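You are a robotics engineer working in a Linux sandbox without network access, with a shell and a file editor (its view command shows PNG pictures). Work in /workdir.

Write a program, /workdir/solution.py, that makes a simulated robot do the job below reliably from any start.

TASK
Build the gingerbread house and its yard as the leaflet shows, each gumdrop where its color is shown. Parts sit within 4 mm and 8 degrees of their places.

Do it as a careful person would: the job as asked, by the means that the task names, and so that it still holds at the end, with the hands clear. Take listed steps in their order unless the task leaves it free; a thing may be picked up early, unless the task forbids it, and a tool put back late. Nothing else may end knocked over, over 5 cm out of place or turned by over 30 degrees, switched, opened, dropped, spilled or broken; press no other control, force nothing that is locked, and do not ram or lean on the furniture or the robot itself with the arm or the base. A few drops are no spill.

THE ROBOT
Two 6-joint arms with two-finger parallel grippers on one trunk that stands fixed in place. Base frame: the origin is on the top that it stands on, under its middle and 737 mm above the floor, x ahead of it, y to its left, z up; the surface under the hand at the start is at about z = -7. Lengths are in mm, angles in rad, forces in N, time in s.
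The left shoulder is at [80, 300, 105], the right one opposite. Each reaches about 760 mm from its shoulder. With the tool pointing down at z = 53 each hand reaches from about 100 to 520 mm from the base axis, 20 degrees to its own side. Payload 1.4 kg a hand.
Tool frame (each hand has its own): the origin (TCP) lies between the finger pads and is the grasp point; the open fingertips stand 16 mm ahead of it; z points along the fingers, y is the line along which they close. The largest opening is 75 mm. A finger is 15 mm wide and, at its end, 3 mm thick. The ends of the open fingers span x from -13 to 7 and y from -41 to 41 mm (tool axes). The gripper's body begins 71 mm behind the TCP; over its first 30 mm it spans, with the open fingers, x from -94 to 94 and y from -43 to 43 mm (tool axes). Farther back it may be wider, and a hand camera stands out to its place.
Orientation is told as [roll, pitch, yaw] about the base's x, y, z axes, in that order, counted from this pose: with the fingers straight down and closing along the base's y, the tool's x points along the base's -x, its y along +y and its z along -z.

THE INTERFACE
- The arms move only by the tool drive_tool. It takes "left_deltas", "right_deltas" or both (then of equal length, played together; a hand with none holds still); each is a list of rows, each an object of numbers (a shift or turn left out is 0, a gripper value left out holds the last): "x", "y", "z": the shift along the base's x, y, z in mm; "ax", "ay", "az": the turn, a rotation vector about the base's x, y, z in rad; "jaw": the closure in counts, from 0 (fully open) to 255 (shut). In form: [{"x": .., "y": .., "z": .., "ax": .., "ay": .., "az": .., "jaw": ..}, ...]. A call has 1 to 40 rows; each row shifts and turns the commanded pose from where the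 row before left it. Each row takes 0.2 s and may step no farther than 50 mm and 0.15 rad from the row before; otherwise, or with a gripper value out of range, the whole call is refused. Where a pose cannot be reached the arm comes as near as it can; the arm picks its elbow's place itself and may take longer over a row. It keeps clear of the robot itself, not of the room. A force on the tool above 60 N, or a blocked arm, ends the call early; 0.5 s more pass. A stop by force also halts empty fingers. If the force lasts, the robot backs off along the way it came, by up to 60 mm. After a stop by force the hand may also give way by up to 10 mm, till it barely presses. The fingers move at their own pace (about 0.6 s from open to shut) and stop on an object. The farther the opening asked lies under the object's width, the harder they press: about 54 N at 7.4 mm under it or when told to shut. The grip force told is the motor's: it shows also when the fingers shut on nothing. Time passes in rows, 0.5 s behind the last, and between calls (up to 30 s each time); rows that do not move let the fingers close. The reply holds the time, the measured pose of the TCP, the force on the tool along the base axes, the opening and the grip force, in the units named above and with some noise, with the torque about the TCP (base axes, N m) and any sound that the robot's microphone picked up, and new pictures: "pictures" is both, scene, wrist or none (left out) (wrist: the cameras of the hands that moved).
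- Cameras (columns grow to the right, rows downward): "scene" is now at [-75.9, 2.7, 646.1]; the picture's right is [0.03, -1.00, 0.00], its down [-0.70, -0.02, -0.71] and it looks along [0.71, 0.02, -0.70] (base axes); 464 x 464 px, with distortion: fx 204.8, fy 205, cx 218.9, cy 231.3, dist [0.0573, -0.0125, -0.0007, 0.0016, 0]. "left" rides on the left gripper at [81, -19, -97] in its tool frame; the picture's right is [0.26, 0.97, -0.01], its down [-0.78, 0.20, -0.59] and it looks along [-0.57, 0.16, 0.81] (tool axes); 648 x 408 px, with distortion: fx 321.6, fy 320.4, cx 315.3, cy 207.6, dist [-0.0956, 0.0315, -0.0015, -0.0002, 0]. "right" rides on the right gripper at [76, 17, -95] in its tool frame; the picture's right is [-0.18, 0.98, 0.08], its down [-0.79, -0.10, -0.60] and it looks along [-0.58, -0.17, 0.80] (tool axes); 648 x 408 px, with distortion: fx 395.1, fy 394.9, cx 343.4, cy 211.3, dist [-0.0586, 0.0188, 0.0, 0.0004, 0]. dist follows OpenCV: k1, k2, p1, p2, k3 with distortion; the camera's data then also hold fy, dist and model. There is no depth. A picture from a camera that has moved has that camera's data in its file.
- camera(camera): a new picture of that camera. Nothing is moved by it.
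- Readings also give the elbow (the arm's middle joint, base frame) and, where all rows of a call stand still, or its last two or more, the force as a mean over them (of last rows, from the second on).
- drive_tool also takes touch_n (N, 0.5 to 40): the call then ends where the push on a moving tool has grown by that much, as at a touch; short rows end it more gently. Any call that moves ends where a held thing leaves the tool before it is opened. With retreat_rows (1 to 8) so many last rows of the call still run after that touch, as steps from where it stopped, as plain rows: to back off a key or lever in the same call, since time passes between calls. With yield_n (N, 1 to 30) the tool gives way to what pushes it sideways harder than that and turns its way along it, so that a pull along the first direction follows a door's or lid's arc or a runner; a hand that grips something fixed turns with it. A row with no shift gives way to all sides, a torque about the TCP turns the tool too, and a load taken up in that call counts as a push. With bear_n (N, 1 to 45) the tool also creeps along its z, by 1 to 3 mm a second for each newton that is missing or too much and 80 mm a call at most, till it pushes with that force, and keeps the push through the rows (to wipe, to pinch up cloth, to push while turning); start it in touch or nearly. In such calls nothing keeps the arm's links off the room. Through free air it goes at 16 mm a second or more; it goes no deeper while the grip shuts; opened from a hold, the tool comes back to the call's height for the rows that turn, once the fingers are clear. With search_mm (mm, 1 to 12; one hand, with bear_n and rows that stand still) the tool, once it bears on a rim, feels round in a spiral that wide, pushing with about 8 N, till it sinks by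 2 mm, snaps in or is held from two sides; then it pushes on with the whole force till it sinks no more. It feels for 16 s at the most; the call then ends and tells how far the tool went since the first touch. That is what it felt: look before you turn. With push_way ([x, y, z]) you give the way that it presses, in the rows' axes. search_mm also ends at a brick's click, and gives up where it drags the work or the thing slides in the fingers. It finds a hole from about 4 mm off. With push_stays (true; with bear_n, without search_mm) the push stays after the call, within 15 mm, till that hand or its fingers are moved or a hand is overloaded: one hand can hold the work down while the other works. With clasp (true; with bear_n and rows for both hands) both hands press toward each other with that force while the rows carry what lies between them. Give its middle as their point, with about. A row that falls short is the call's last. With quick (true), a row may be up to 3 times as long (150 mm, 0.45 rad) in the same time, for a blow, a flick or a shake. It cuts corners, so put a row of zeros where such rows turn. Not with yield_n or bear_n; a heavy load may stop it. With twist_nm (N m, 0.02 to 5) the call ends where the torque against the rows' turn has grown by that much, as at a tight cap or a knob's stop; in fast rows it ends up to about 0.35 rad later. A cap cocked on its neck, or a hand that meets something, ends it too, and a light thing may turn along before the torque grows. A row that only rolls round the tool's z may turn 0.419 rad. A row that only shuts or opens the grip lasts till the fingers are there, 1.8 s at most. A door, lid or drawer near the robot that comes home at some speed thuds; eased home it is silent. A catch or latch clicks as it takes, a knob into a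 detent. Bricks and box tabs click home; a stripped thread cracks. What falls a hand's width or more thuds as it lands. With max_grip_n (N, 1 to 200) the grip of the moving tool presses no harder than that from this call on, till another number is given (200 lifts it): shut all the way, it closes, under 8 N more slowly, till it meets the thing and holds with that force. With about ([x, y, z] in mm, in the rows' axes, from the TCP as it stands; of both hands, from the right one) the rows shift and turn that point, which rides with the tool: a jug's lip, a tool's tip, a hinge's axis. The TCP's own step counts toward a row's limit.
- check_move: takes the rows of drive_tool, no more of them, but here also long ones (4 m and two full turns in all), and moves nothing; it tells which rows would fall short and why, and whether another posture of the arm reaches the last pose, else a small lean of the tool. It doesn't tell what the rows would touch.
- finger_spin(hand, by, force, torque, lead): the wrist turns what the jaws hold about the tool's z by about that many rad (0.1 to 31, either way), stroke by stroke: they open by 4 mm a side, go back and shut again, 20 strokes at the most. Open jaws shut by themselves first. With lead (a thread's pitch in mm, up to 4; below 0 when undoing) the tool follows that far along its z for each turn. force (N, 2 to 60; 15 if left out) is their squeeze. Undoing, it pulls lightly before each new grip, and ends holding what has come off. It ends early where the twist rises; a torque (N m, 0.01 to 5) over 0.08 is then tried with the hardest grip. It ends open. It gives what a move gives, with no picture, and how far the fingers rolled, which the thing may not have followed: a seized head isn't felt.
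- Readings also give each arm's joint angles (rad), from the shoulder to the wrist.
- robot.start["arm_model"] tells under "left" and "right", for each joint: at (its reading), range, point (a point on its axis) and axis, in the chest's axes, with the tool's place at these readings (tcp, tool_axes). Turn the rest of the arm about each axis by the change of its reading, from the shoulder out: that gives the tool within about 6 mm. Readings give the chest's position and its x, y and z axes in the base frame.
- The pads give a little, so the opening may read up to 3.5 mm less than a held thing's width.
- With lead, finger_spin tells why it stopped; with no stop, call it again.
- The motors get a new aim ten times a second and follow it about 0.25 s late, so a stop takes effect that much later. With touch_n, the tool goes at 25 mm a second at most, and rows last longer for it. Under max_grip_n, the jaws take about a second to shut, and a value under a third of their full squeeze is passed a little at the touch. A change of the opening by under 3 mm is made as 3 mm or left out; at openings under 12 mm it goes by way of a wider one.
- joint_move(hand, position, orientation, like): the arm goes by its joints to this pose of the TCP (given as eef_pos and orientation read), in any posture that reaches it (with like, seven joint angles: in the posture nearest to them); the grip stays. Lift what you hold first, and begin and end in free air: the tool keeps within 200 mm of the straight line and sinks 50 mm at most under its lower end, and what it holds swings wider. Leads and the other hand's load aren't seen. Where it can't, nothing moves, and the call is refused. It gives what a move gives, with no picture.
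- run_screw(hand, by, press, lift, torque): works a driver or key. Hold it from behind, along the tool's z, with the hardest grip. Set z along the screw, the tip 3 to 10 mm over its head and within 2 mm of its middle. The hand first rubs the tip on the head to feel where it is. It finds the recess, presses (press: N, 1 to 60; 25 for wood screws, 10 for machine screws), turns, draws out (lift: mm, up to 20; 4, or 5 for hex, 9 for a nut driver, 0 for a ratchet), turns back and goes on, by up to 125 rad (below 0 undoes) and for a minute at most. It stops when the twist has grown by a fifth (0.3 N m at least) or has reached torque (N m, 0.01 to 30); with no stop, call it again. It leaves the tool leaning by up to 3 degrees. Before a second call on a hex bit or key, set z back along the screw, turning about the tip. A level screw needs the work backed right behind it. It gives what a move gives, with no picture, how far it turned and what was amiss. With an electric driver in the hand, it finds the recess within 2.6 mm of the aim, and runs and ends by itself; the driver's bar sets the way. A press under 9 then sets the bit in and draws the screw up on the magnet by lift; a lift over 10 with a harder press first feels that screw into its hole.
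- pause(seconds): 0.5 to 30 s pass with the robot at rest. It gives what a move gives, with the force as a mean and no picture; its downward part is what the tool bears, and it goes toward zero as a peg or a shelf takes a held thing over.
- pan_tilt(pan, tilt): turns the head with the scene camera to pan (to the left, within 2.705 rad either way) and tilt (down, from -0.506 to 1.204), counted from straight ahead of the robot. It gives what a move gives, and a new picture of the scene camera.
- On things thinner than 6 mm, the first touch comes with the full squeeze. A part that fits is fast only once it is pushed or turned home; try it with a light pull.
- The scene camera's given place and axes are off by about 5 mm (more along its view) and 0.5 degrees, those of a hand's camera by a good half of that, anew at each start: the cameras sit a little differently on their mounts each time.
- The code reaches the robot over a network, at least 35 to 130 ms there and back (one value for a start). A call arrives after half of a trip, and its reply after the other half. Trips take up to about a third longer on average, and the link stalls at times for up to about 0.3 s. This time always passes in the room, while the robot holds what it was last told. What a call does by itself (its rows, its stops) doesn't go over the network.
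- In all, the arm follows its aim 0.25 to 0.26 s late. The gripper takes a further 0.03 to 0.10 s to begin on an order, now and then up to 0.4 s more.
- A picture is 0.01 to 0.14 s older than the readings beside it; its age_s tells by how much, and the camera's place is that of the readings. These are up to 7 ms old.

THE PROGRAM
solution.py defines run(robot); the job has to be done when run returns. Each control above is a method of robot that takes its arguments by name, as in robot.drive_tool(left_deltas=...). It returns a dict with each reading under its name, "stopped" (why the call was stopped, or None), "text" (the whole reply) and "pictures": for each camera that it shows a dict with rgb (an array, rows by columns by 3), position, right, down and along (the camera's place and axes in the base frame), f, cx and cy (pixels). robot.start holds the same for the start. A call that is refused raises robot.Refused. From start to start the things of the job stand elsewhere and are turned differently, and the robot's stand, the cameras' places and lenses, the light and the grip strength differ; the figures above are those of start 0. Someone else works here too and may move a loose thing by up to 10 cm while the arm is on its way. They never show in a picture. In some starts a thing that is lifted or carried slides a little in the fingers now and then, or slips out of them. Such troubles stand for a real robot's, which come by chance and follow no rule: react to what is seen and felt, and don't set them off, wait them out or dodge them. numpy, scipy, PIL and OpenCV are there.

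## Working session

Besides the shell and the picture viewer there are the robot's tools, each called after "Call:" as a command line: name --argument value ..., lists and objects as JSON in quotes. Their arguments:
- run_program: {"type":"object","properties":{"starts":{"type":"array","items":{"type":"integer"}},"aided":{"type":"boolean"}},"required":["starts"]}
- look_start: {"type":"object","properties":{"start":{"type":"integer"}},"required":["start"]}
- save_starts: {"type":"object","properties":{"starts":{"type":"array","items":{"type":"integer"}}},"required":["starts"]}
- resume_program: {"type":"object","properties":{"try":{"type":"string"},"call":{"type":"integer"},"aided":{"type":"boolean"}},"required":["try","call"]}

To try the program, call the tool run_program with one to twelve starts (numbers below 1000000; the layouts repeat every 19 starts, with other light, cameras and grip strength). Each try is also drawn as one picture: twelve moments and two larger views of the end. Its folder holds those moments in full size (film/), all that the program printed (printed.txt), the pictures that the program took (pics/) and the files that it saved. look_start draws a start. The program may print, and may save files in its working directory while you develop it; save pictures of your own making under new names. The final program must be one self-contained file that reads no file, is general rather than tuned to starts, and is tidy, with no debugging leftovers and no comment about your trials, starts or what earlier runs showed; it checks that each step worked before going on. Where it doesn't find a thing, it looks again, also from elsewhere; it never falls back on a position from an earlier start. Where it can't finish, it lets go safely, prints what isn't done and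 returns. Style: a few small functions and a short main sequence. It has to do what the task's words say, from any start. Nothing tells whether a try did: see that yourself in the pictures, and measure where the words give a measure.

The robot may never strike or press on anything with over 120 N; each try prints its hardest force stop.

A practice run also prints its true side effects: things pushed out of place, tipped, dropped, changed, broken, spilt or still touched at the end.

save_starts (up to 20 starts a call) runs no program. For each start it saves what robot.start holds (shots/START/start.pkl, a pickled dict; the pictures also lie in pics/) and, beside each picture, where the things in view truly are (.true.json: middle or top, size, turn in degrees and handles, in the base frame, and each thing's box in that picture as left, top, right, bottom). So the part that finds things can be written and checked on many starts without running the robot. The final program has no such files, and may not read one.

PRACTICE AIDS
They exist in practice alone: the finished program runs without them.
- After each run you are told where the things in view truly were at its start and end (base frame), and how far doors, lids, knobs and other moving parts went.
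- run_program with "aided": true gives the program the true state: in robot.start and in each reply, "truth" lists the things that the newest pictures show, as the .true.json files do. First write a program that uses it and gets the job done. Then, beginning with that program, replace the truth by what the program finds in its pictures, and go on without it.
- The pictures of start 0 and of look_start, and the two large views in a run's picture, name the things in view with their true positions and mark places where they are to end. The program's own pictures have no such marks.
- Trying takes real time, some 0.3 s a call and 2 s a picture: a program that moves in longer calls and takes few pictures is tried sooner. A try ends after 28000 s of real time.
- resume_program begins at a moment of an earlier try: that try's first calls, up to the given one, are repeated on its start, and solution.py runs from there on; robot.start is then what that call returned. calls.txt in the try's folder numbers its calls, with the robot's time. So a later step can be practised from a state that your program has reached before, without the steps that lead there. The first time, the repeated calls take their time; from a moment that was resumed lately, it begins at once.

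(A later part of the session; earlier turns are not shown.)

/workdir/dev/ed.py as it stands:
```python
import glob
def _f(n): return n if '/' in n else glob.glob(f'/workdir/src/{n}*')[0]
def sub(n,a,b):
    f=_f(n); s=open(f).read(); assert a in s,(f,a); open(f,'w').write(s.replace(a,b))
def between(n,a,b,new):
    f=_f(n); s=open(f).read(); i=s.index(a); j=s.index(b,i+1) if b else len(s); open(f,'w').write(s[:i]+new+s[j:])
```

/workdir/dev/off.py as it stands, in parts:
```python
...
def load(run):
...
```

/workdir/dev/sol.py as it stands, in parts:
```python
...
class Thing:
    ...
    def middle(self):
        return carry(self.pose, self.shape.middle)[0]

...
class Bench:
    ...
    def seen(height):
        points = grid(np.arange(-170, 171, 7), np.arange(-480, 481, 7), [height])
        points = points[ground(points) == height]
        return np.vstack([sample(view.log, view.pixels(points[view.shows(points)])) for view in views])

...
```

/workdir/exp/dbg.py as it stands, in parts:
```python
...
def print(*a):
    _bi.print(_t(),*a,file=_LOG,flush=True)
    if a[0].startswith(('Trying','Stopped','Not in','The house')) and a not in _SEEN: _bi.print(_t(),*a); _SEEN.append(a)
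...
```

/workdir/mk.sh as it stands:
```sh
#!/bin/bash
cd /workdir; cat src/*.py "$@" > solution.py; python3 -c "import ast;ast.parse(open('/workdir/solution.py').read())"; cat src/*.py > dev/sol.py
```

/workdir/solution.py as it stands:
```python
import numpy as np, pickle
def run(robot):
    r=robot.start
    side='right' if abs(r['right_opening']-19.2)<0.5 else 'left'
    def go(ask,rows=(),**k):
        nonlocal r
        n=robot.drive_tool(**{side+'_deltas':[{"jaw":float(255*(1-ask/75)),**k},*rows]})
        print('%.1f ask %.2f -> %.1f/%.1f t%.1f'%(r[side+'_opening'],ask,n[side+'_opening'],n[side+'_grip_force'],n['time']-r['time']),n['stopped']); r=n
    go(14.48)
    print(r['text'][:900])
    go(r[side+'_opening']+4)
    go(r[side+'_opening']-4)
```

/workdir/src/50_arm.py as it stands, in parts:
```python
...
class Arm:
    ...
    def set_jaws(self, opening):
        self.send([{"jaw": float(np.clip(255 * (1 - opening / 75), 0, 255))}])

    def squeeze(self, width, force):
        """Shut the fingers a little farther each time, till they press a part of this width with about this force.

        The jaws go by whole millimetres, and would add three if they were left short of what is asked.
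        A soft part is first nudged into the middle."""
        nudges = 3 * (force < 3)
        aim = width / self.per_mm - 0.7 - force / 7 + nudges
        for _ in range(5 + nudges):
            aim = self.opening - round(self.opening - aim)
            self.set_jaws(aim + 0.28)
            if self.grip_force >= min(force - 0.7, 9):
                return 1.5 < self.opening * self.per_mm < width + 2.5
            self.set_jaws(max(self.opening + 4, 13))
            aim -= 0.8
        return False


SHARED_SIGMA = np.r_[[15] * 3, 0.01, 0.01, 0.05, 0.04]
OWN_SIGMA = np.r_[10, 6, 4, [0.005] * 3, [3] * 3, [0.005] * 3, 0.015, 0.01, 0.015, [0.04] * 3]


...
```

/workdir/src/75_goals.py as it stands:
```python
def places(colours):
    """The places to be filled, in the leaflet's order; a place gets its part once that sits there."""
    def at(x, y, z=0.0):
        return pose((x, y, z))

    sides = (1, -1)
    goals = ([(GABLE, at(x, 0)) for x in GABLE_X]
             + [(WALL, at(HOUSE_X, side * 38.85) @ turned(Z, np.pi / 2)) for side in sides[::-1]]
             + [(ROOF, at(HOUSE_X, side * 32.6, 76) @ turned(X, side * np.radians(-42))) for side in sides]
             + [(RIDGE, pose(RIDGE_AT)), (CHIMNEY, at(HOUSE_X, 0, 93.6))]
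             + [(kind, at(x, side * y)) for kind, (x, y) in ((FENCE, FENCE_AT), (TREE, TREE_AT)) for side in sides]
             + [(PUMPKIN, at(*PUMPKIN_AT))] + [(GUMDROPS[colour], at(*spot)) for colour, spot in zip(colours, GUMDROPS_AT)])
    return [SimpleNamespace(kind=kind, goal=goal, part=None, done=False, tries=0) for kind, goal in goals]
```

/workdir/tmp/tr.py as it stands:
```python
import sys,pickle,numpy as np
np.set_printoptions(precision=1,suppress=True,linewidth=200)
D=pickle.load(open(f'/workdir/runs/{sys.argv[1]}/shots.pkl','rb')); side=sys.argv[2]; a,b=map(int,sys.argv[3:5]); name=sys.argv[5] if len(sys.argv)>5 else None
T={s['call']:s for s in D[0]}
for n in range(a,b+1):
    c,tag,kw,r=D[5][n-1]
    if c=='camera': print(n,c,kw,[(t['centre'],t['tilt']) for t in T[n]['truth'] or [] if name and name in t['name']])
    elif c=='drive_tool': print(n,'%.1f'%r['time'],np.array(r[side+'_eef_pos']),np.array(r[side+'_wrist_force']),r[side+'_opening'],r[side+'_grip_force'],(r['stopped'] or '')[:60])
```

```bash
cd /workdir && cat > exp/jaw.py <<'E'
import numpy as np, pickle
def run(robot):
    r=robot.start
    side='right'
    def go(ask,rows=(),opts={},**k):
        nonlocal r
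        n=robot.drive_tool(**{side+'_deltas':[{"jaw":float(255*(1-ask/75)),**k},*rows]},**opts)
        print('%.1f ask %.2f -> %.1f/%.1f t%.1f'%(r[side+'_opening'],ask,n[side+'_opening'],n[side+'_grip_force'],n['time']-r['time']),n['stopped']); r=n
    def by(d,**k): go(r[side+'_opening']+d,**k)
E
(cat exp/jaw.py; echo "    go(14.48,z=0.6); by(4); by(-4)") > solution.py
```

```text
(no output)
```

Call:
resume_program --try "038_start53" --call 916

```text
start 53: the program ran to its end; ended at 1775 s after 3 calls; force stops 0; side effects: ginger green broken; the hand isn't clear of ginger green; picture: runs/041_start53/film.png
truly, at the start (base frame, mm): gingerbread gable middle [342.0, 237.0, 60.0], turned 92.0 degrees; gingerbread wall middle [226.0, 221.0, 38.0], turned 91.0 degrees; gingerbread fence middle [382.0, 339.0, 22.0], turned 84.0 degrees; gingerbread roof middle [248.0, -241.0, 24.0], turned 79.0 degrees; gingerbread gable middle [405.0, 231.0, 60.0], turned 86.0 degrees; gingerbread wall middle [293.0, 221.0, 38.0], turned 91.0 degrees; gingerbread fence middle [406.0, 359.0, 22.0], turned 84.0 degrees; gingerbread tree middle [307.0, 354.0, 41.0], turned 82.0 degrees; gingerbread roof middle [337.0, -231.0, 24.0], turned 90.0 degrees; chocolate ridge middle [414.0, -243.0, 19.0], turned 100.0 degrees; wafer chimney middle [459.0, -180.0, 27.0], turned -161.0 degrees; green gumdrop middle [176.0, -255.0, 15.0], turned -75.0 degrees; purple gumdrop middle [364.0, -453.0, 4.0], turned 156.0 degrees; marzipan pumpkin middle [435.0, -401.0, 19.0], turned 143.0 degrees; pastry work board middle [324.0, -11.0, 7.0], turned -89.0 degrees; iced cake board middle [290.0, -11.0, 14.0], turned -89.0 degrees
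truly, at the end (base frame, mm): gingerbread gable middle [279.0, -11.0, 68.0], turned 90.0 degrees; gingerbread fence middle [201.0, 68.0, 29.0], turned -90.0 degrees; gingerbread tree middle [320.0, -112.0, 49.0], turned -89.0 degrees; gingerbread roof middle [320.0, -50.0, 97.0], turned -179.0 degrees; gingerbread gable middle [360.0, -11.0, 68.0], turned 90.0 degrees; gingerbread wall middle [320.0, -50.0, 46.0], turned -179.0 degrees; gingerbread fence middle [202.0, -90.0, 29.0], turned -90.0 degrees; gingerbread tree middle [319.0, 90.0, 49.0], turned -89.0 degrees; gingerbread roof middle [321.0, 28.0, 97.0], turned -179.0 degrees; chocolate ridge middle [319.0, -11.0, 115.0], turned -179.0 degrees; wafer chimney middle [319.0, -11.0, 129.0], turned -132.0 degrees; red gumdrop middle [242.0, 8.0, 23.0], turned 26.0 degrees; green gumdrop middle [178.0, -255.0, 15.0], turned -75.0 degrees; purple gumdrop middle [364.0, -453.0, 4.0], turned 156.0 degrees; marzipan pumpkin middle [247.0, -91.0, 27.0], turned -170.0 degrees; iced cake board middle [290.0, -11.0, 14.0], turned -89.0 degrees
19.2 ask 14.48 -> 14.6/0.1 t1.5 None
14.6 ask 18.60 -> 18.6/0.0 t0.9 None
18.6 ask 14.60 -> 14.6/0.1 t1.0 None
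```

```bash
cd /workdir && (cat exp/jaw.py; echo "    go(14.66); by(0); by(4); by(-4); by(4); by(-4.55); by(4); by(-4.55); by(4); by(-4)") > solution.py
```

```text
(no output)
```

Call:
resume_program --try "038_start53" --call 916 --aided true

```text
start 53: the program ran to its end; ended at 1783 s after 10 calls; force stops 0; side effects: ginger green broken; the hand isn't clear of ginger green; picture: runs/042_start53/film.png
truly, at the start (base frame, mm): gingerbread gable middle [342.0, 237.0, 60.0], turned 92.0 degrees; gingerbread wall middle [226.0, 221.0, 38.0], turned 91.0 degrees; gingerbread fence middle [382.0, 339.0, 22.0], turned 84.0 degrees; gingerbread roof middle [248.0, -241.0, 24.0], turned 79.0 degrees; gingerbread gable middle [405.0, 231.0, 60.0], turned 86.0 degrees; gingerbread wall middle [293.0, 221.0, 38.0], turned 91.0 degrees; gingerbread fence middle [406.0, 359.0, 22.0], turned 84.0 degrees; gingerbread tree middle [307.0, 354.0, 41.0], turned 82.0 degrees; gingerbread roof middle [337.0, -231.0, 24.0], turned 90.0 degrees; chocolate ridge middle [414.0, -243.0, 19.0], turned 100.0 degrees; wafer chimney middle [459.0, -180.0, 27.0], turned -161.0 degrees; green gumdrop middle [176.0, -255.0, 15.0], turned -75.0 degrees; purple gumdrop middle [364.0, -453.0, 4.0], turned 156.0 degrees; marzipan pumpkin middle [435.0, -401.0, 19.0], turned 143.0 degrees; pastry work board middle [324.0, -11.0, 7.0], turned -89.0 degrees; iced cake board middle [290.0, -11.0, 14.0], turned -89.0 degrees
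truly, at the end (base frame, mm): gingerbread gable middle [279.0, -11.0, 68.0], turned 90.0 degrees; gingerbread fence middle [201.0, 68.0, 29.0], turned -90.0 degrees; gingerbread tree middle [320.0, -112.0, 49.0], turned -89.0 degrees; gingerbread roof middle [320.0, -50.0, 97.0], turned -179.0 degrees; gingerbread gable middle [360.0, -11.0, 68.0], turned 90.0 degrees; gingerbread wall middle [320.0, -50.0, 46.0], turned -179.0 degrees; gingerbread fence middle [202.0, -90.0, 29.0], turned -90.0 degrees; gingerbread tree middle [319.0, 90.0, 49.0], turned -89.0 degrees; gingerbread roof middle [321.0, 28.0, 97.0], turned -179.0 degrees; chocolate ridge middle [319.0, -11.0, 115.0], turned -179.0 degrees; wafer chimney middle [319.0, -11.0, 129.0], turned -132.0 degrees; red gumdrop middle [242.0, 8.0, 23.0], turned 26.0 degrees; green gumdrop middle [177.0, -255.0, 15.0], turned -75.0 degrees; purple gumdrop middle [364.0, -453.0, 4.0], turned 156.0 degrees; marzipan pumpkin middle [247.0, -91.0, 27.0], turned -170.0 degrees; iced cake board middle [290.0, -11.0, 14.0], turned -89.0 degrees
19.2 ask 14.66 -> 14.6/2.2 t1.0 None
14.6 ask 14.60 -> 14.6/1.9 t0.9 None
14.6 ask 18.60 -> 18.6/0.0 t1.3 None
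18.6 ask 14.60 -> 14.6/0.1 t1.8 None
14.6 ask 18.60 -> 18.6/0.0 t1.4 None
18.6 ask 14.05 -> 13.6/0.1 t0.8 None
13.6 ask 17.60 -> 17.6/0.0 t1.3 None
17.6 ask 13.05 -> 12.6/0.1 t0.9 None
12.6 ask 16.60 -> 16.6/0.0 t0.8 None
16.6 ask 12.60 -> 12.6/0.0 t1.0 None
```

```bash
cd /workdir && python3 tmp/tr.py 038_start53 right 740 746 | cut -c1-150; cat > solution.py <<'E'
import numpy as np, pickle
def run(robot):
    rng=np.random.default_rng(1); out=[]; r=robot.start
    side='right' if abs(r['right_opening']-31.6)<0.5 else 'left'
    def go(ask,mode=0):
        nonlocal r
        row={"jaw":float(255*(1-ask/75))}
        n=robot.drive_tool(**{side+'_deltas':[row]+[{}]*(3 if mode==1 else 0)})
        out.append((mode,r[side+'_opening'],ask,n[side+'_opening'],n['time']-r['time'],n[side+'_grip_force'])); r=n
    for i in range(400):
        go(r[side+'_opening']+rng.integers(5,8))
        go(rng.uniform(25.8,28.2),int(i>=300))
    pickle.dump(out,open('jaw.pkl','wb'))
E
```

```text
740 1436.5 [ 434.5 -401.    31.4] [ 0.5 -0.6  0.5] 33.4 0.1 
741 1437.3 [ 434.5 -401.    31.4] [-0.3  0.4 -0.2] 28.4 0.0 
742 1438.2 [ 434.5 -401.    31.4] [ 0.5  0.2 -0.3] 32.4 0.1 
743 1439.2 [ 434.5 -401.    31.4] [-0.1  0.3  0. ] 27.6 1.4 
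744 1440.6 [ 434.5 -401.    31.4] [ 0.1 -0.4 -0.4] 31.6 0.2 
745 1441.7 [ 434.5 -401.    31.4] [-0.4  0.5  0.1] 26.8 54.7 stopped in row 1 (right hand): the held thing left the tool;
746 1442.9 [ 434.1 -400.4   43.2] [ 0.9  0.6 -0.6] 26.8 54.7 
```

Call:
resume_program --try "038_start53" --call 744

```text
start 53: the program ran to its end; ended at 2418 s after 800 calls; force stops 0; side effects: ginger pumpkin is still touched; picture: runs/043_start53/film.png
truly, at the start (base frame, mm): gingerbread gable middle [342.0, 237.0, 60.0], turned 92.0 degrees; gingerbread wall middle [226.0, 221.0, 38.0], turned 91.0 degrees; gingerbread fence middle [382.0, 339.0, 22.0], turned 84.0 degrees; gingerbread roof middle [248.0, -241.0, 24.0], turned 79.0 degrees; gingerbread gable middle [405.0, 231.0, 60.0], turned 86.0 degrees; gingerbread wall middle [293.0, 221.0, 38.0], turned 91.0 degrees; gingerbread fence middle [406.0, 359.0, 22.0], turned 84.0 degrees; gingerbread tree middle [307.0, 354.0, 41.0], turned 82.0 degrees; gingerbread roof middle [337.0, -231.0, 24.0], turned 90.0 degrees; chocolate ridge middle [414.0, -243.0, 19.0], turned 100.0 degrees; wafer chimney middle [459.0, -180.0, 27.0], turned -161.0 degrees; green gumdrop middle [176.0, -255.0, 15.0], turned -75.0 degrees; purple gumdrop middle [364.0, -453.0, 4.0], turned 156.0 degrees; marzipan pumpkin middle [435.0, -401.0, 19.0], turned 143.0 degrees; pastry work board middle [324.0, -11.0, 7.0], turned -89.0 degrees; iced cake board middle [290.0, -11.0, 14.0], turned -89.0 degrees
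truly, at the end (base frame, mm): gingerbread gable middle [279.0, -11.0, 68.0], turned 90.0 degrees; gingerbread fence middle [201.0, 68.0, 29.0], turned -90.0 degrees; gingerbread tree middle [320.0, -112.0, 49.0], turned -89.0 degrees; gingerbread roof middle [320.0, -50.0, 97.0], turned -180.0 degrees; gingerbread gable middle [360.0, -11.0, 68.0], turned 90.0 degrees; gingerbread wall middle [320.0, -50.0, 46.0], turned -179.0 degrees; gingerbread fence middle [202.0, -90.0, 29.0], turned -90.0 degrees; gingerbread tree middle [319.0, 90.0, 49.0], turned -89.0 degrees; gingerbread roof middle [321.0, 28.0, 97.0], turned -180.0 degrees; chocolate ridge middle [319.0, -11.0, 115.0], turned -180.0 degrees; wafer chimney middle [319.0, -11.0, 129.0], turned -132.0 degrees; red gumdrop middle [260.0, -456.0, 2.0], turned 2.0 degrees; green gumdrop middle [176.0, -255.0, 15.0], turned -75.0 degrees; yellow gumdrop middle [151.0, -372.0, 2.0], turned 85.0 degrees; purple gumdrop middle [364.0, -453.0, 4.0], turned 156.0 degrees; marzipan pumpkin middle [434.0, -401.0, 19.0], turned 140.0 degrees
```

```bash
cd /workdir && python3 - <<'E'
import pickle,numpy as np
d=np.array(pickle.load(open('runs/043_start53/jaw.pkl','rb')))[1::2]
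cmd=d[:,1]-np.round(d[:,1]-d[:,2]); off=d[:,2]-cmd; hard=d[:,5]>30
print(hard.sum(),len(d),hard[300:].sum())
for lo in np.arange(25.2,28.6,0.2):
    m=abs(cmd-lo)<0.1
    if m.any(): print('%.1f'%lo,' '.join('%+.1f:%.1f/%.0f%s'%(o,r[3],r[5],'' if r[4]-0.6*r[0]<1.25 else 'T') for o,r in sorted(zip(off[m],d[m].tolist()))))
E
```

```text
83 400 21
25.6 +0.3:27.2/8 +0.3:27.0/9 +0.3:27.2/9 +0.3:26.8/15
25.8 +0.0:26.8/14 +0.0:26.8/15 +0.0:26.8/13 +0.1:26.8/14 +0.1:26.8/15T +0.1:26.8/14 +0.1:26.8/14T +0.1:26.8/14 +0.1:26.8/13 +0.1:26.8/13 +0.1:26.8/14 +0.2:26.8/14T +0.2:26.8/13 +0.2:26.8/14 +0.2:26.8/14T +0.2:26.8/11T +0.2:26.8/12T +0.2:26.8/10 +0.2:26.8/14T +0.2:26.8/13 +0.2:26.8/13 +0.2:26.8/14 +0.3:26.8/11T +0.3:26.8/11T +0.3:26.8/11 +0.3:26.8/11T +0.3:27.0/11T +0.3:26.8/11T +0.3:27.2/7 +0.3:26.8/11T +0.3:26.8/11T +0.3:27.2/7 +0.4:27.2/8 +0.4:27.2/7 +0.4:26.8/10T +0.4:27.2/7 +0.4:27.2/7 +0.4:27.2/6 +0.5:27.2/7 +0.5:27.2/7 +0.5:27.2/7
26.0 -0.2:27.0/15 -0.0:26.8/14T +0.0:26.8/13T +0.1:27.0/11T
26.2 -0.4:26.8/14T -0.4:26.8/14T -0.3:26.8/15T -0.2:26.8/14T -0.2:27.0/14 -0.2:26.8/10T -0.1:26.8/11T -0.0:27.2/7 +0.0:27.2/7 +0.1:27.2/7T +0.1:27.2/7T +0.2:27.2/6T +0.2:27.2/6 +0.2:27.2/6T +0.2:27.2/7T +0.2:26.8/22 +0.3:27.2/6 +0.3:27.2/6 +0.3:27.2/6 +0.4:27.2/6 +0.4:27.2/6 +0.5:27.2/6 +0.5:26.8/54 +0.5:26.8/54
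26.4 -0.4:27.0/9 -0.4:26.8/13 -0.3:26.8/11T -0.3:26.8/11T -0.3:26.8/12 -0.2:26.8/13 -0.2:27.0/11T -0.2:26.8/11T -0.2:27.2/7 -0.1:27.2/7T +0.2:27.2/5 +0.3:27.2/5 +0.3:26.8/55 +0.3:27.2/5 +0.3:27.2/4 +0.4:27.2/4 +0.4:27.2/5 +0.4:27.2/5
26.6 -0.5:26.8/13 -0.4:26.8/18 -0.4:26.8/11T -0.4:27.2/6T -0.3:27.2/7T -0.2:26.8/55T -0.2:26.8/21 -0.0:26.8/55 +0.1:27.2/5 +0.2:26.8/54 +0.3:27.2/5 +0.3:27.2/4 +0.3:27.2/5 +0.4:27.4/4 +0.4:27.2/4
26.8 -0.5:27.2/7 -0.5:27.2/7 -0.5:27.2/6 -0.5:27.2/7T -0.5:27.2/6 -0.5:26.8/47T -0.5:27.2/7 -0.5:27.2/7 -0.4:27.2/7 -0.4:26.8/56T -0.4:26.8/55T -0.4:27.2/7 -0.4:27.2/7T -0.4:27.2/6 -0.4:27.2/7 -0.4:27.2/7 -0.4:27.2/6 -0.4:26.8/56T -0.4:26.8/55 -0.3:26.8/55 -0.3:26.8/54 -0.3:26.8/55 -0.3:26.8/55T -0.3:26.8/55 -0.3:26.8/55 -0.3:26.8/55 -0.3:26.8/54 -0.3:26.8/55 -0.3:26.8/55 -0.3:26.8/55 -0.3:26.8/22 -0.3:26.8/55T -0.3:26.8/55 -0.3:26.8/55 -0.3:26.8/55 -0.3:26.8/54T -0.2:26.8/55 -0.2:26.8/55 -0.2:26.8/55 -0.2:26.8/55 -0.2:26.8/55 -0.2:26.8/54T -0.2:26.8/55T -0.2:26.8/55T -0.2:26.8/54 -0.1:26.8/55 -0.1:26.8/56 -0.1:26.8/55T -0.1:26.8/55 -0.1:26.8/54 -0.1:26.8/55 -0.1:26.8/54 -0.1:26.8/55 -0.1:26.8/55T -0.1:26.8/54 -0.1:26.8/55 -0.1:26.8/55T -0.1:26.8/54T -0.1:26.8/54 -0.0:26.8/54T -0.0:26.8/55T -0.0:26.8/55T -0.0:26.8/55 -0.0:26.8/54 +0.0:26.8/55 +0.0:26.8/55 +0.0:26.8/54 +0.0:26.8/54 +0.0:26.8/54 +0.1:26.8/54 +0.1:26.8/54 +0.1:26.8/54 +0.1:26.8/13 +0.1:26.8/13 +0.1:26.8/13 +0.1:26.8/13 +0.1:26.8/13 +0.1:26.8/13 +0.1:26.8/13 +0.2:26.8/13 +0.2:26.8/52 +0.2:26.8/52 +0.2:27.4/3 +0.2:26.8/52 +0.2:27.4/4 +0.2:26.8/13 +0.2:26.8/12 +0.2:27.4/3 +0.2:26.8/51 +0.3:27.6/3 +0.3:27.4/3 +0.3:27.6/3 +0.3:27.6/3 +0.3:27.6/4 +0.3:27.4/3 +0.3:27.4/4 +0.3:27.4/4 +0.3:27.6/3 +0.3:27.4/4 +0.3:27.4/3 +0.3:27.4/3 +0.3:27.4/3 +0.3:27.6/3 +0.3:27.6/3 +0.3:27.6/3 +0.3:27.4/3 +0.3:27.4/3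 +0.4:27.4/3 +0.4:27.4/3 +0.4:27.6/3 +0.4:27.6/4 +0.4:27.6/3T +0.4:27.6/3 +0.4:26.8/12 +0.5:27.6/3 +0.5:27.6/4 +0.5:27.6/3 +0.5:27.6/3
27.0 -0.5:27.2/6 -0.4:27.2/6 -0.4:26.8/55 -0.3:26.8/55 -0.3:26.8/55 -0.3:26.8/54 -0.3:26.8/55T -0.2:26.8/54T -0.2:26.8/55 -0.1:27.0/13 -0.0:27.0/13 +0.3:27.6/3 +0.3:27.6/2 +0.3:27.6/2 +0.4:27.6/2 +0.4:27.6/3 +0.4:27.6/2 +0.5:27.6/3
27.2 -0.5:27.2/6 -0.5:26.8/55 -0.4:26.8/55T -0.4:27.2/6 -0.4:26.8/55T -0.4:26.8/55 -0.3:26.8/54 -0.3:26.8/54 -0.3:26.8/13 -0.2:27.0/12 -0.1:26.8/12 -0.1:26.8/13T -0.1:27.6/2 -0.1:26.8/51 -0.0:26.8/51 +0.1:27.6/2T +0.1:27.6/2 +0.1:27.6/2T +0.1:27.6/2 +0.1:27.6/2 +0.2:27.6/2 +0.2:27.6/2 +0.4:27.6/2 +0.4:27.6/2 +0.4:27.6/2 +0.4:27.6/2
27.4 -0.5:27.2/5 -0.4:26.8/12 -0.4:26.8/12 -0.3:26.8/12 -0.2:26.8/50 -0.2:27.6/1T -0.1:27.6/2T +0.0:27.6/2T +0.1:27.6/2 +0.2:27.6/1 +0.2:27.6/2 +0.2:27.6/1 +0.2:27.6/2 +0.3:27.6/1 +0.3:27.6/1 +0.3:27.6/2 +0.3:27.6/1 +0.3:27.6/1 +0.3:27.6/1 +0.4:27.6/1
27.6 -0.3:27.8/2T -0.1:27.8/1T -0.0:27.6/0T +0.0:27.8/1T +0.2:27.6/1 +0.5:28.4/0 +0.5:27.8/1
27.8 -0.5:27.4/3 -0.5:27.6/2 -0.5:27.6/4 -0.5:27.4/3 -0.5:27.6/3 -0.5:27.8/1 -0.5:27.8/0T -0.4:27.6/3 -0.4:27.6/4 -0.4:27.6/3T -0.4:27.6/3 -0.4:27.6/3 -0.4:27.6/3 -0.4:27.8/0T -0.3:27.8/0 -0.3:27.8/0T -0.3:27.8/0 -0.3:27.8/0T -0.3:27.8/0 -0.3:27.8/0T -0.3:27.8/0 -0.3:27.8/0 -0.3:27.8/0 -0.3:27.8/0T -0.2:27.8/0 -0.2:27.8/0 -0.2:27.8/0 -0.2:27.8/0T -0.1:27.8/0 -0.1:27.8/0 -0.1:27.8/0 -0.1:27.8/0 -0.1:27.8/0 -0.1:27.8/0T -0.1:27.8/0T -0.1:27.8/0 -0.1:27.8/0 -0.1:27.8/0 -0.1:27.8/0 -0.1:27.8/1 -0.1:27.8/0 -0.0:27.8/0 -0.0:28.0/0 -0.0:27.8/0 -0.0:27.8/0 -0.0:27.8/1 -0.0:27.8/0 +0.0:27.8/0 +0.0:27.8/1 +0.1:27.8/0 +0.1:27.8/0 +0.1:27.8/0 +0.1:27.8/0 +0.1:27.8/0 +0.2:27.8/0T +0.2:27.8/0 +0.2:27.8/0 +0.2:27.8/0 +0.2:27.8/1 +0.2:27.8/0 +0.2:27.8/0 +0.2:27.8/0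 +0.3:27.8/0 +0.3:27.8/0 +0.3:27.8/0 +0.3:27.8/0 +0.3:27.8/0 +0.3:27.8/0 +0.3:27.8/0 +0.3:27.8/1 +0.3:27.8/0 +0.3:27.8/0 +0.3:27.8/0 +0.3:27.8/0T +0.3:27.8/0 +0.4:27.8/0 +0.4:27.8/0T
28.0 -0.4:28.0/0 -0.4:28.0/0 -0.3:28.0/0 -0.2:28.0/0 -0.1:28.0/0 -0.1:28.0/0 -0.1:28.0/0 -0.1:28.0/0 -0.0:28.0/0 -0.0:28.0/0 -0.0:28.0/0 +0.1:28.0/0T +0.2:28.0/0 +0.2:28.0/0
28.2 -0.5:28.2/0 -0.5:28.2/0 -0.4:28.4/0 -0.4:27.6/2 -0.4:28.2/0 -0.4:28.2/0 -0.3:28.4/0 -0.2:28.4/0 -0.1:28.4/0 -0.1:28.2/0 -0.1:28.4/0 -0.0:28.4/0
28.4 -0.4:27.6/1 -0.2:28.4/0
```

```bash
cd /workdir && python3 - <<'E'
import pickle,numpy as np
d=pickle.load(open('tmp/jaw.pkl','rb'))
for run,tr in d:
    o=np.array([r[s+'_opening'] for c,t,r in tr if c=='drive_tool' for s in('left','right')]); f=[r[s+'_grip_force'] for c,t,r in tr if c=='drive_tool' for s in('left','right')]
    print(run[9:],'odd%.1f'%(np.round(o*10)%2).mean(),'F%.0f'%max(f),end='; ')
E
cat > solution.py <<'E'
import numpy as np, pickle
def run(robot):
    r=robot.start; side='right'
    J=lambda a,**k:{"jaw":float(255*(1-a/75)),**k}
    def go(rows):
        nonlocal r
        n=robot.drive_tool(**{side+'_deltas':rows}); out='%.1f/%.1f'%(n[side+'_opening']-r[side+'_opening'],n['time']-r['time']); r=n; return out
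    go([{"z":30},{"z":30}])
    pats={'P1':lambda o:[J(o+6,z=2),J(o,z=-2)],'P1s':lambda o:[J(o+6,z=0.1),J(o,z=-0.1)],'P2':lambda o:[J(o+6),J(o)],
      'P1b':lambda o:[J(o+6,z=2),{},J(o,z=-2)],'P3':lambda o:[J(o+3.5),J(o+7),J(o)],'P4':lambda o:[J(o+1.2),J(o)],'P5':lambda o:[J(o+2.5),J(o-1)],'P6':lambda o:[J(o+0.7)],'P7':lambda o:[J(o-0.7)],'P8':lambda o:[J(o+25),J(o+.4)],'P9':lambda o:[J(o+5),J(o)]*6}
    for k,p in pats.items():
        go([J(20)]); print(k,*[go(p(r[side+'_opening'])) for i in range(8)])
E
```

```text
22 odd0.4 F16; 43 odd0.6 F51; 48 odd0.4 F55; 50 odd0.5 F20; 43 odd0.6 F51; 50 odd0.7 F15; 53 odd0.0 F54; 6 odd0.5 F16; 0 odd0.3 F15; 45 odd0.4 F18; 53 odd0.0 F55; 9 odd0.3 F10; 1 odd0.9 F13; 2 odd0.4 F57; 3 odd0.4 F14; 4 odd0.5 F16; 53 odd0.0 F55; 9 odd0.4 F17; 1 odd0.7 F39; 2 odd0.4 F57; 3 odd0.5 F19; 5 odd0.5 F14; 53 odd0.0 F55; 7 odd0.8 F16; 11 odd0.4 F17; 13 odd0.6 F53; 14 odd0.4 F15; 16 odd0.2 F17; 17 odd0.0 F15; 18 odd0.0 F15; 53 odd0.0 F56; 8 odd0.7 F14; 
```

Call:
resume_program --try "038_start53" --call 744

```text
start 53: the program ran to its end; ended at 1589 s after 100 calls; force stops 0; side effects: none; picture: runs/044_start53/film.png
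truly, at the start (base frame, mm): gingerbread gable middle [342.0, 237.0, 60.0], turned 92.0 degrees; gingerbread wall middle [226.0, 221.0, 38.0], turned 91.0 degrees; gingerbread fence middle [382.0, 339.0, 22.0], turned 84.0 degrees; gingerbread roof middle [248.0, -241.0, 24.0], turned 79.0 degrees; gingerbread gable middle [405.0, 231.0, 60.0], turned 86.0 degrees; gingerbread wall middle [293.0, 221.0, 38.0], turned 91.0 degrees; gingerbread fence middle [406.0, 359.0, 22.0], turned 84.0 degrees; gingerbread tree middle [307.0, 354.0, 41.0], turned 82.0 degrees; gingerbread roof middle [337.0, -231.0, 24.0], turned 90.0 degrees; chocolate ridge middle [414.0, -243.0, 19.0], turned 100.0 degrees; wafer chimney middle [459.0, -180.0, 27.0], turned -161.0 degrees; green gumdrop middle [176.0, -255.0, 15.0], turned -75.0 degrees; purple gumdrop middle [364.0, -453.0, 4.0], turned 156.0 degrees; marzipan pumpkin middle [435.0, -401.0, 19.0], turned 143.0 degrees; pastry work board middle [324.0, -11.0, 7.0], turned -89.0 degrees; iced cake board middle [290.0, -11.0, 14.0], turned -89.0 degrees
truly, at the end (base frame, mm): gingerbread gable middle [279.0, -11.0, 68.0], turned 90.0 degrees; gingerbread fence middle [201.0, 68.0, 29.0], turned -90.0 degrees; gingerbread tree middle [320.0, -112.0, 49.0], turned -89.0 degrees; gingerbread roof middle [320.0, -50.0, 97.0], turned -179.0 degrees; gingerbread gable middle [360.0, -11.0, 68.0], turned 90.0 degrees; gingerbread wall middle [320.0, -50.0, 46.0], turned -179.0 degrees; gingerbread fence middle [202.0, -90.0, 29.0], turned -90.0 degrees; gingerbread tree middle [319.0, 90.0, 49.0], turned -89.0 degrees; gingerbread roof middle [321.0, 28.0, 97.0], turned -179.0 degrees; chocolate ridge middle [319.0, -11.0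, 115.0], turned -179.0 degrees; wafer chimney middle [319.0, -11.0, 129.0], turned -132.0 degrees; red gumdrop middle [260.0, -456.0, 2.0], turned 2.0 degrees; green gumdrop middle [176.0, -255.0, 15.0], turned -75.0 degrees; yellow gumdrop middle [151.0, -372.0, 2.0], turned 85.0 degrees; purple gumdrop middle [364.0, -453.0, 4.0], turned 156.0 degrees; marzipan pumpkin middle [434.0, -400.0, 19.0], turned 142.0 degrees
P1 -0.4/1.5 0.0/1.5 -0.4/1.6 -0.2/1.5 -0.2/1.1 0.0/1.5 0.0/1.1 0.0/1.5
P1s 0.0/1.2 0.0/1.4 -0.2/1.3 0.0/1.4 0.0/1.5 0.0/1.4 0.0/1.5 0.2/1.0
P2 0.0/1.5 0.0/1.2 0.0/1.5 0.0/1.2 0.0/1.4 0.0/1.5 0.0/1.5 0.0/1.2
P1b 0.0/1.8 0.0/1.8 0.0/1.2 0.0/1.8 0.0/1.2 0.0/1.8 0.0/1.7 0.0/1.8
P3 -0.4/1.4 0.0/1.4 -0.2/1.3 -0.6/1.5 0.0/1.4 0.0/1.4 0.4/1.5 0.2/1.2
P4 0.0/1.0 0.0/1.1 0.0/1.0 0.0/1.1 0.0/1.0 0.0/1.0 0.0/1.1 0.0/1.0
P5 -1.0/1.3 -1.0/1.2 -1.2/1.1 -1.6/1.5 -1.0/1.3 -1.0/1.5 -1.4/1.1 -1.0/1.2
P6 0.0/0.8 0.0/0.9 0.0/0.8 0.0/0.8 0.0/0.9 0.0/0.8 0.0/0.8 0.0/0.9
P7 0.0/0.9 0.0/0.8 0.0/0.8 0.0/0.9 0.0/0.9 0.0/0.8 0.0/0.9 0.0/0.8
P8 0.0/1.5 0.0/1.4 0.0/1.4 0.0/1.5 0.0/1.4 0.0/1.5 0.0/1.4 0.0/1.4
P9 0.0/3.4 0.0/5.1 0.0/4.2 0.0/5.4 0.0/5.1 0.0/5.4 0.0/4.9 -0.4/3.2
```

```bash
cd /workdir && python3 - <<'E'
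import pickle,numpy as np
d=pickle.load(open('tmp/jaw.pkl','rb')); seen=set()
for run,tr in d:
    if run[9:] in seen: continue
    seen.add(run[9:]); out=[]
    for s in('left','right'):
        o=np.unique([r[s+'_opening'] for c,t,r in tr if c=='drive_tool']); o=o[o<74]
        qs=np.arange(0.12,0.6,0.0002); sc=abs(np.exp(2j*np.pi*o[:,None]/qs).mean(0)); out.append('%.3f(%.2f)'%(qs[sc.argmax()],sc.max()))
    print(run[9:],*out,end='; ')
E
cat > solution.py <<'E'
import numpy as np, pickle
def run(robot):
    r=robot.start; side='right'; out=[]
    J=lambda a,**k:{"jaw":float(255*(1-a/75)),**k}
    def go(*asks):
        nonlocal r
        r=robot.drive_tool(**{side+'_deltas':[J(a) for a in asks]}); return r[side+'_opening'],r[side+'_grip_force']
    o=r[side+'_opening']
    for i in range(360):
        off=(0.28,0.36,0.42)[i%3]
        o,f=go(o+3.5,o+7,o+10.5,o+5); aim=28.1; seq=[]
        for k in range(4):
            aim=o-round(o-aim); o,f=go(aim+off); seq.append((round(aim,1),o,f))
            if f>=1.3: break
            o,f=go(o+4); aim-=0.8
        out.append((off,seq))
    pickle.dump(out,open('jaw.pkl','wb'))
E
```

```text
22 0.192(0.93) 0.170(0.56); 43 0.211(0.69) 0.190(0.59); 48 0.370(0.89) 0.137(0.87); 50 0.381(0.93) 0.380(0.88); 53 0.200(1.00) 0.200(1.00); 6 0.340(0.87) 0.340(0.87); 0 0.200(0.85) 0.191(0.77); 45 0.280(0.83) 0.280(0.82); 9 0.283(0.98) 0.124(1.00); 1 0.340(0.85) 0.340(0.88); 2 0.370(0.90) 0.137(0.89); 3 0.236(0.94) 0.240(0.78); 4 0.160(0.83) 0.260(0.83); 5 0.379(0.51) 0.501(0.61); 7 0.243(0.45) 0.568(0.43); 11 0.500(0.70) 0.502(0.34); 13 0.344(0.68) 0.243(0.44); 14 0.370(0.88) 0.370(0.88); 16 0.284(0.95) 0.153(0.85); 17 0.200(1.00) 0.200(1.00); 18 0.200(1.00) 0.200(1.00); 8 0.290(0.51) 0.234(0.37); 
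```

Call:
resume_program --try "038_start53" --call 744

```text
start 53: the program ran to its end; ended at 3313 s after 1582 calls; force stops 0; side effects: ginger pumpkin is still touched; picture: runs/045_start53/film.png
truly, at the start (base frame, mm): gingerbread gable middle [342.0, 237.0, 60.0], turned 92.0 degrees; gingerbread wall middle [226.0, 221.0, 38.0], turned 91.0 degrees; gingerbread fence middle [382.0, 339.0, 22.0], turned 84.0 degrees; gingerbread roof middle [248.0, -241.0, 24.0], turned 79.0 degrees; gingerbread gable middle [405.0, 231.0, 60.0], turned 86.0 degrees; gingerbread wall middle [293.0, 221.0, 38.0], turned 91.0 degrees; gingerbread fence middle [406.0, 359.0, 22.0], turned 84.0 degrees; gingerbread tree middle [307.0, 354.0, 41.0], turned 82.0 degrees; gingerbread roof middle [337.0, -231.0, 24.0], turned 90.0 degrees; chocolate ridge middle [414.0, -243.0, 19.0], turned 100.0 degrees; wafer chimney middle [459.0, -180.0, 27.0], turned -161.0 degrees; green gumdrop middle [176.0, -255.0, 15.0], turned -75.0 degrees; purple gumdrop middle [364.0, -453.0, 4.0], turned 156.0 degrees; marzipan pumpkin middle [435.0, -401.0, 19.0], turned 143.0 degrees; pastry work board middle [324.0, -11.0, 7.0], turned -89.0 degrees; iced cake board middle [290.0, -11.0, 14.0], turned -89.0 degrees
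truly, at the end (base frame, mm): gingerbread gable middle [279.0, -11.0, 68.0], turned 90.0 degrees; gingerbread fence middle [201.0, 68.0, 29.0], turned -90.0 degrees; gingerbread tree middle [320.0, -112.0, 49.0], turned -89.0 degrees; gingerbread roof middle [320.0, -50.0, 97.0], turned -180.0 degrees; gingerbread gable middle [360.0, -11.0, 68.0], turned 90.0 degrees; gingerbread wall middle [320.0, -50.0, 46.0], turned -179.0 degrees; gingerbread fence middle [202.0, -90.0, 29.0], turned -90.0 degrees; gingerbread tree middle [319.0, 90.0, 49.0], turned -89.0 degrees; gingerbread roof middle [321.0, 28.0, 97.0], turned -180.0 degrees; chocolate ridge middle [319.0, -11.0, 115.0], turned -180.0 degrees; wafer chimney middle [319.0, -11.0, 129.0], turned -132.0 degrees; red gumdrop middle [260.0, -456.0, 2.0], turned 2.0 degrees; green gumdrop middle [176.0, -255.0, 15.0], turned -75.0 degrees; yellow gumdrop middle [151.0, -372.0, 2.0], turned 85.0 degrees; purple gumdrop middle [364.0, -453.0, 4.0], turned 156.0 degrees; marzipan pumpkin middle [434.0, -400.0, 19.0], turned 142.0 degrees
```

```bash
cd /workdir && python3 - <<'E'
import pickle,numpy as np
d=pickle.load(open('runs/045_start53/jaw.pkl','rb'))
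for off in (0.28,0.36,0.42):
    s=[q for o,q in d if o==off]; bad=[q[-2:] for q in s if q[-1][2]>8]
    print(off,len(s),len(bad),bad[:8]); print(np.histogram([q[-1][2] for q in s],[0,1.8,2.3,2.8,3.3,3.8,4.3,8,60])[0])
E
```

```text
0.28 120 9 [[(27.4, 27.6, 1.2), (26.6, 26.8, 54.1)], [(27.4, 27.6, 1.2), (26.6, 26.8, 54.4)], [(27.8, 27.8, 0.0), (26.8, 26.8, 51.5)], [(27.4, 27.6, 1.1), (26.6, 26.8, 54.3)], [(27.8, 27.8, 0.0), (26.8, 26.8, 51.4)], [(27.4, 27.6, 1.1), (26.6, 26.8, 54.6)], [(27.4, 27.6, 1.2), (26.6, 26.8, 54.7)], [(27.4, 27.6, 1.0), (26.6, 26.8, 54.8)]]
[33 13  8 24 27  5  1  9]
0.36 120 0 []
[27 26  9 18 31  8  1  0]
0.42 120 8 [[(27.8, 28.8, 0.0), (26.8, 27.0, 12.0)], [(27.8, 28.8, 0.0), (26.8, 27.0, 11.1)], [(27.8, 28.8, 0.1), (26.8, 27.0, 12.0)], [(27.8, 28.8, 0.0), (26.8, 27.0, 11.6)], [(27.8, 28.8, 0.0), (26.8, 27.0, 11.6)], [(27.8, 28.8, 0.0), (26.8, 26.8, 11.2)], [(27.8, 28.8, 0.1), (26.8, 27.0, 11.3)], [(27.8, 28.8, 0.0), (26.8, 26.8, 11.6)]]
[33 21  9 17 22  7  3  8]
```

```bash
cd /workdir && PYTHONPATH=dev python3 - <<'E'
from ed import *
s=open('src/50_arm.py').read()
a=s.index('    def squeeze(self, width, force):'); b=s.index('\n\nSHARED_SIGMA')
new='''    def fine_opening(self):
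        """The opening, finer than it reads: the jaws go by whole millimetres, so it shows in how they round a half."""
        opening = self.opening
        for change, doubt in ((-3.5, 0.11), (3.5, 0.055), (-3.5, 0.03)):
            self.set_jaws(opening + change)
            made = round(self.opening - opening)
            opening += made + doubt * np.sign(change - made)
        return opening

    def squeeze(self, width, force):
        """Shut the fingers a little farther each time, till they press a part of this width with about this force.

        Jaws that are left half a millimetre short of what is asked would go on to a hard grip, so each step is asked
        as wide as it can be. A soft part is first nudged into the middle."""
        wide, nudges = self.opening, 3 * (force < 3)
        aim = width / self.per_mm - 0.7 - force / 7 + nudges
        for _ in range(5 + nudges):
            opening, spare = (self.fine_opening(), 0.44) if force < 5 else (self.opening, 0.3)
            aim = opening - round(opening - aim)
            self.set_jaws(aim + spare)
            if self.grip_force >= min(force - 0.8, 9):
                return 1.5 < self.opening * self.per_mm < width + 2.5
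            self.set_jaws(wide)
            aim -= 0.8
        return False
'''
open('src/50_arm.py','w').write(s[:a]+new+s[b:])
E
cat > exp/jaw2.py <<'E'

def run(robot):
    import pickle
    r=robot.start; side=min(('left','right'),key=lambda s:r[s+'_eef_pos'][2])
    class A(Arm):
        def __init__(s): s.robot,s.side,s.reply,s.held,s.per_mm,s.log=robot,side,r,None,1.0,[]
        def send(s,rows):
            s.reply=robot.drive_tool(**{side+'_deltas':rows}); s.log.append((round(75*(1-rows[-1]['jaw']/255),2),s.opening,s.grip_force))
    arm=A(); out=[]; J=lambda a:{"jaw":float(255*(1-a/75))}
    for i in range(N):
        arm.set_jaws(W+4); arm.send([J(W+7.5),J(W+11),J(W+14.5),J(W+10)]); arm.log=[]
        ok=arm.squeeze(W-1.3,2); out.append(arm.log)
        if not ok: break
    pickle.dump(out,open('jaw.pkl','wb'))
    print(len(out),np.histogram([q[-1][2] for q in out],[0,1.2,1.8,2.3,2.8,3.3,3.8,4.3,8,60])[0]); print(out[-1][:20]); print([q[-6:] for q in out if q[-1][2]>6][:3])
E
(cat exp/jaw2.py; echo "N,W=100,27.8") > tmp/e.py; ./mk.sh tmp/e.py; python3 tmp/tr.py 038_start14 right 738 745 | cut -c1-100
```

```text
738 camera {'camera': 'right'} []
739 camera {'camera': 'left'} []
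740 1460.5 [260.4  -2.   43. ] [ 0.4  0.5 -0.2] 15.2 2.3 
741 1461.5 [259.5  -0.9  42.1] [-0.5 -1.7 -0.5] 15.2 2.1 
742 1462.4 [260.3  -1.   42.7] [-1.  -0.6  0.3] 15.2 2.4 
743 1463.4 [260.9  -0.2  43.5] [-0.7 -1.5  0.2] 15.2 2.0 
744 camera {'camera': 'right'} []
745 camera {'camera': 'left'} []
```

Call:
resume_program --try "038_start53" --call 744

```text
start 53: the program ran to its end; ended at 2945 s after 1315 calls; force stops 0; side effects: ginger pumpkin is still touched; picture: runs/046_start53/film.png
truly, at the start (base frame, mm): gingerbread gable middle [342.0, 237.0, 60.0], turned 92.0 degrees; gingerbread wall middle [226.0, 221.0, 38.0], turned 91.0 degrees; gingerbread fence middle [382.0, 339.0, 22.0], turned 84.0 degrees; gingerbread roof middle [248.0, -241.0, 24.0], turned 79.0 degrees; gingerbread gable middle [405.0, 231.0, 60.0], turned 86.0 degrees; gingerbread wall middle [293.0, 221.0, 38.0], turned 91.0 degrees; gingerbread fence middle [406.0, 359.0, 22.0], turned 84.0 degrees; gingerbread tree middle [307.0, 354.0, 41.0], turned 82.0 degrees; gingerbread roof middle [337.0, -231.0, 24.0], turned 90.0 degrees; chocolate ridge middle [414.0, -243.0, 19.0], turned 100.0 degrees; wafer chimney middle [459.0, -180.0, 27.0], turned -161.0 degrees; green gumdrop middle [176.0, -255.0, 15.0], turned -75.0 degrees; purple gumdrop middle [364.0, -453.0, 4.0], turned 156.0 degrees; marzipan pumpkin middle [435.0, -401.0, 19.0], turned 143.0 degrees; pastry work board middle [324.0, -11.0, 7.0], turned -89.0 degrees; iced cake board middle [290.0, -11.0, 14.0], turned -89.0 degrees
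truly, at the end (base frame, mm): gingerbread gable middle [279.0, -11.0, 68.0], turned 90.0 degrees; gingerbread fence middle [201.0, 68.0, 29.0], turned -90.0 degrees; gingerbread tree middle [320.0, -112.0, 49.0], turned -89.0 degrees; gingerbread roof middle [320.0, -50.0, 97.0], turned -180.0 degrees; gingerbread gable middle [360.0, -11.0, 68.0], turned 90.0 degrees; gingerbread wall middle [320.0, -50.0, 46.0], turned -179.0 degrees; gingerbread fence middle [202.0, -90.0, 29.0], turned -90.0 degrees; gingerbread tree middle [319.0, 90.0, 49.0], turned -89.0 degrees; gingerbread roof middle [321.0, 28.0, 97.0], turned -180.0 degrees; chocolate ridge middle [319.0, -11.0, 115.0], turned -179.0 degrees; wafer chimney middle [319.0, -11.0, 129.0], turned -132.0 degrees; red gumdrop middle [260.0, -456.0, 2.0], turned 2.0 degrees; green gumdrop middle [176.0, -255.0, 15.0], turned -75.0 degrees; yellow gumdrop middle [151.0, -372.0, 2.0], turned 85.0 degrees; purple gumdrop middle [364.0, -453.0, 4.0], turned 156.0 degrees; marzipan pumpkin middle [434.0, -400.0, 19.0], turned 142.0 degrees
100 [99  0  0  1  0  0  0  0  0]
[(34.5, 35.0, 0.2), (38.39, 38.0, 0.0), (34.45, 34.0, 0.2), (29.42, 29.0, 0.1), (38.0, 38.0, 0.1), (34.5, 35.0, 0.1), (38.39, 38.0, 0.1), (34.45, 34.0, 0.1), (28.42, 28.0, 0.0), (38.0, 38.0, 0.1), (34.5, 35.0, 0.1), (38.39, 38.0, 0.0), (34.45, 34.0, 0.1), (27.42, 27.6, 2.7)]
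[]
```

```bash
cd /workdir && sed -i 's/out.append(arm.log)/out.append(list(arm.log))/' exp/jaw2.py && python3 - <<'E'
import pickle,numpy as np
out=pickle.load(open('runs/046_start53/jaw.pkl','rb'))[:-1]
print(np.histogram([q[-3][2] for q in out],[0,1.2,1.8,2.3,2.8,3.3,3.8,4.3,8,60])[0]); print([q[-8:-2] for q in out if q[-3][2]>6][:3])
print(np.histogram([q[-3][0]%1 for q in out],10,(0,1))[0])
E
python3 tmp/tr.py 038_start14 right 722 726 | cut -c1-100
```

```text
[ 0 29 13 14 11 15  6  4  7]
[[(28.02, 27.8, 0.7), (37.6, 37.8, 0.2), (34.3, 33.8, 0.0), (37.41, 37.8, 0.1), (34.35, 34.8, 0.0), (27.26, 27.0, 11.0)], [(28.02, 27.8, 0.8), (37.6, 37.8, 0.0), (34.3, 33.8, 0.0), (37.41, 37.8, 0.0), (34.35, 34.8, 0.0), (27.26, 27.0, 11.8)], [(28.02, 27.8, 1.1), (37.6, 37.8, 0.0), (34.3, 33.8, 0.0), (37.41, 37.8, 0.1), (34.35, 34.8, 0.1), (27.26, 27.0, 11.1)]]
[ 3 11 18  8  9  2 10 12 12 14]
722 1426.2 [ 268.5 -436.    29.9] [-0.3 -0.4  0.6] 25.2 0.2 
723 1427.2 [ 268.5 -438.3   27.5] [-0.9  0.3  0.7] 25.2 0.1 
724 1428.6 [ 268.5 -438.2   27.5] [-0.1  0.3  0. ] 25.2 0.0 
725 1429.6 [ 267.8 -438.5   26.6] [ 0.1 -0.6 -0.3] 17.4 0.1 
726 1430.5 [ 267.7 -438.8   26.6] [-0.5  0.8  0.1] 21.5 0.2 
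```

```bash
cd /workdir && python3 - <<'E'
import pickle,numpy as np
out=pickle.load(open('runs/046_start53/jaw.pkl','rb'))[:-1]
st=np.array([s for q in out for s in q[:-2] if s[0]<31])
free=st[st[:,0]>28.35]
print(len(free),np.histogram(free[:,1]-free[:,0]+.44,np.arange(-.3,1.3,.1))[0])
c=st[st[:,0]<28.35]; c=c[np.argsort(c[:,0])]
print(' '.join('%.2f:%.1f/%.0f'%tuple(x) for x in c if x[0]<27.6))
E
```

```text
105 [ 0  7 39 45 14  0  0  0  0  0  0  0  0  0  0]
26.73:27.2/5 26.73:27.2/5 26.73:27.2/6 27.15:27.4/4 27.15:27.4/4 27.15:27.4/4 27.18:27.4/4 27.18:27.4/4 27.18:27.4/4 27.18:27.4/3 27.18:27.4/4 27.26:27.0/11 27.26:27.6/3 27.26:27.0/11 27.26:27.6/3 27.26:27.6/4 27.26:27.0/11 27.26:27.6/4 27.26:27.0/12 27.26:27.6/3 27.26:27.0/11 27.26:27.6/4 27.26:27.6/4 27.26:27.6/3 27.26:27.0/12 27.26:27.6/3 27.26:27.6/3 27.26:27.6/4 27.26:27.0/12 27.33:27.6/3 27.33:27.6/3 27.33:27.6/3 27.33:27.6/4 27.33:27.6/4 27.33:27.6/3 27.33:27.6/4 27.38:27.6/3 27.42:27.6/3 27.42:27.6/3 27.42:27.6/3 27.42:27.6/3 27.42:27.6/3 27.47:27.6/3 27.47:27.6/3 27.47:27.6/2 27.47:27.6/2 27.57:27.6/2 27.57:27.6/2
```

```bash
cd /workdir && python3 - <<'E'
import pickle,numpy as np,collections
out=pickle.load(open('runs/046_start53/jaw.pkl','rb'))[:-1]
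C=collections.Counter()
for q in out:
    q=q[:-2]
    if 27.1<q[-1][0]<27.4: C[' '.join('%.2f:%.1f'%x[:2] for x in q[-6:-1])+' %.2f %s'%(q[-1][0],'BAD' if q[-1][2]>6 else '')]+=1
for k,v in sorted(C.items()): print(v,k)
for q in out[:30]: print([s[0] for s in q[:-2] if s[0]<31],end='')
E
```

```text
1 27.86:27.6 37.40:37.6 34.10:33.6 37.21:36.8 33.27:33.6 27.18 
4 27.91:27.6 37.60:37.6 34.10:33.6 37.21:36.8 33.27:33.6 27.18 
1 27.91:27.8 37.60:37.8 34.30:34.8 38.19:37.8 34.24:34.8 27.15 
7 28.02:27.8 37.60:37.8 34.30:33.8 37.41:37.8 34.35:34.8 27.26 BAD
2 28.02:27.8 37.60:37.8 34.30:34.8 38.19:37.8 34.24:34.8 27.15 
9 28.12:27.8 37.60:37.8 34.30:33.8 37.41:37.8 34.35:34.8 27.26 
1 28.17:27.8 37.60:37.8 34.30:33.8 37.41:37.8 34.35:33.8 27.33 
2 28.17:27.8 37.60:37.8 34.30:33.8 37.41:37.8 34.35:34.8 27.26 
4 28.27:27.8 37.80:37.8 34.30:33.8 37.41:37.8 34.35:33.8 27.33 
2 28.32:27.8 37.80:37.8 34.30:33.8 37.41:37.8 34.35:33.8 27.33 
1 28.37:27.8 37.80:37.8 34.30:33.8 37.41:36.8 33.46:33.8 27.38 
[28.91, 27.91, 27.18][28.62, 27.62][29.02, 28.02][29.26, 28.27, 27.33][28.87, 27.86][29.13, 28.12, 27.26][29.42, 28.42, 27.42][28.46, 27.47][28.73, 27.73][29.13, 28.12, 27.26][29.42, 28.42, 27.42][28.46, 27.47][28.91, 27.91][28.73, 27.73, 26.73][29.02, 28.02, 27.26][29.37, 28.37, 27.38][28.91, 27.91][28.91, 27.91][29.18, 28.17, 27.33][28.87, 27.86][29.02, 28.02, 27.26][28.62, 27.62][28.82, 27.82][28.91, 27.91][29.18, 28.17][29.26, 28.27, 27.33][28.87, 27.86][29.13, 28.12][29.13, 28.12, 27.26][28.73, 27.73, 26.73]
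```

```bash
cd /workdir && sed -i 's/(self.fine_opening(), 0.44)/(self.fine_opening(), 0.38)/' src/50_arm.py && (cat exp/jaw2.py; echo "N,W=80,15.6") > tmp/e.py; ./mk.sh tmp/e.py
```

```text
(no output)
```

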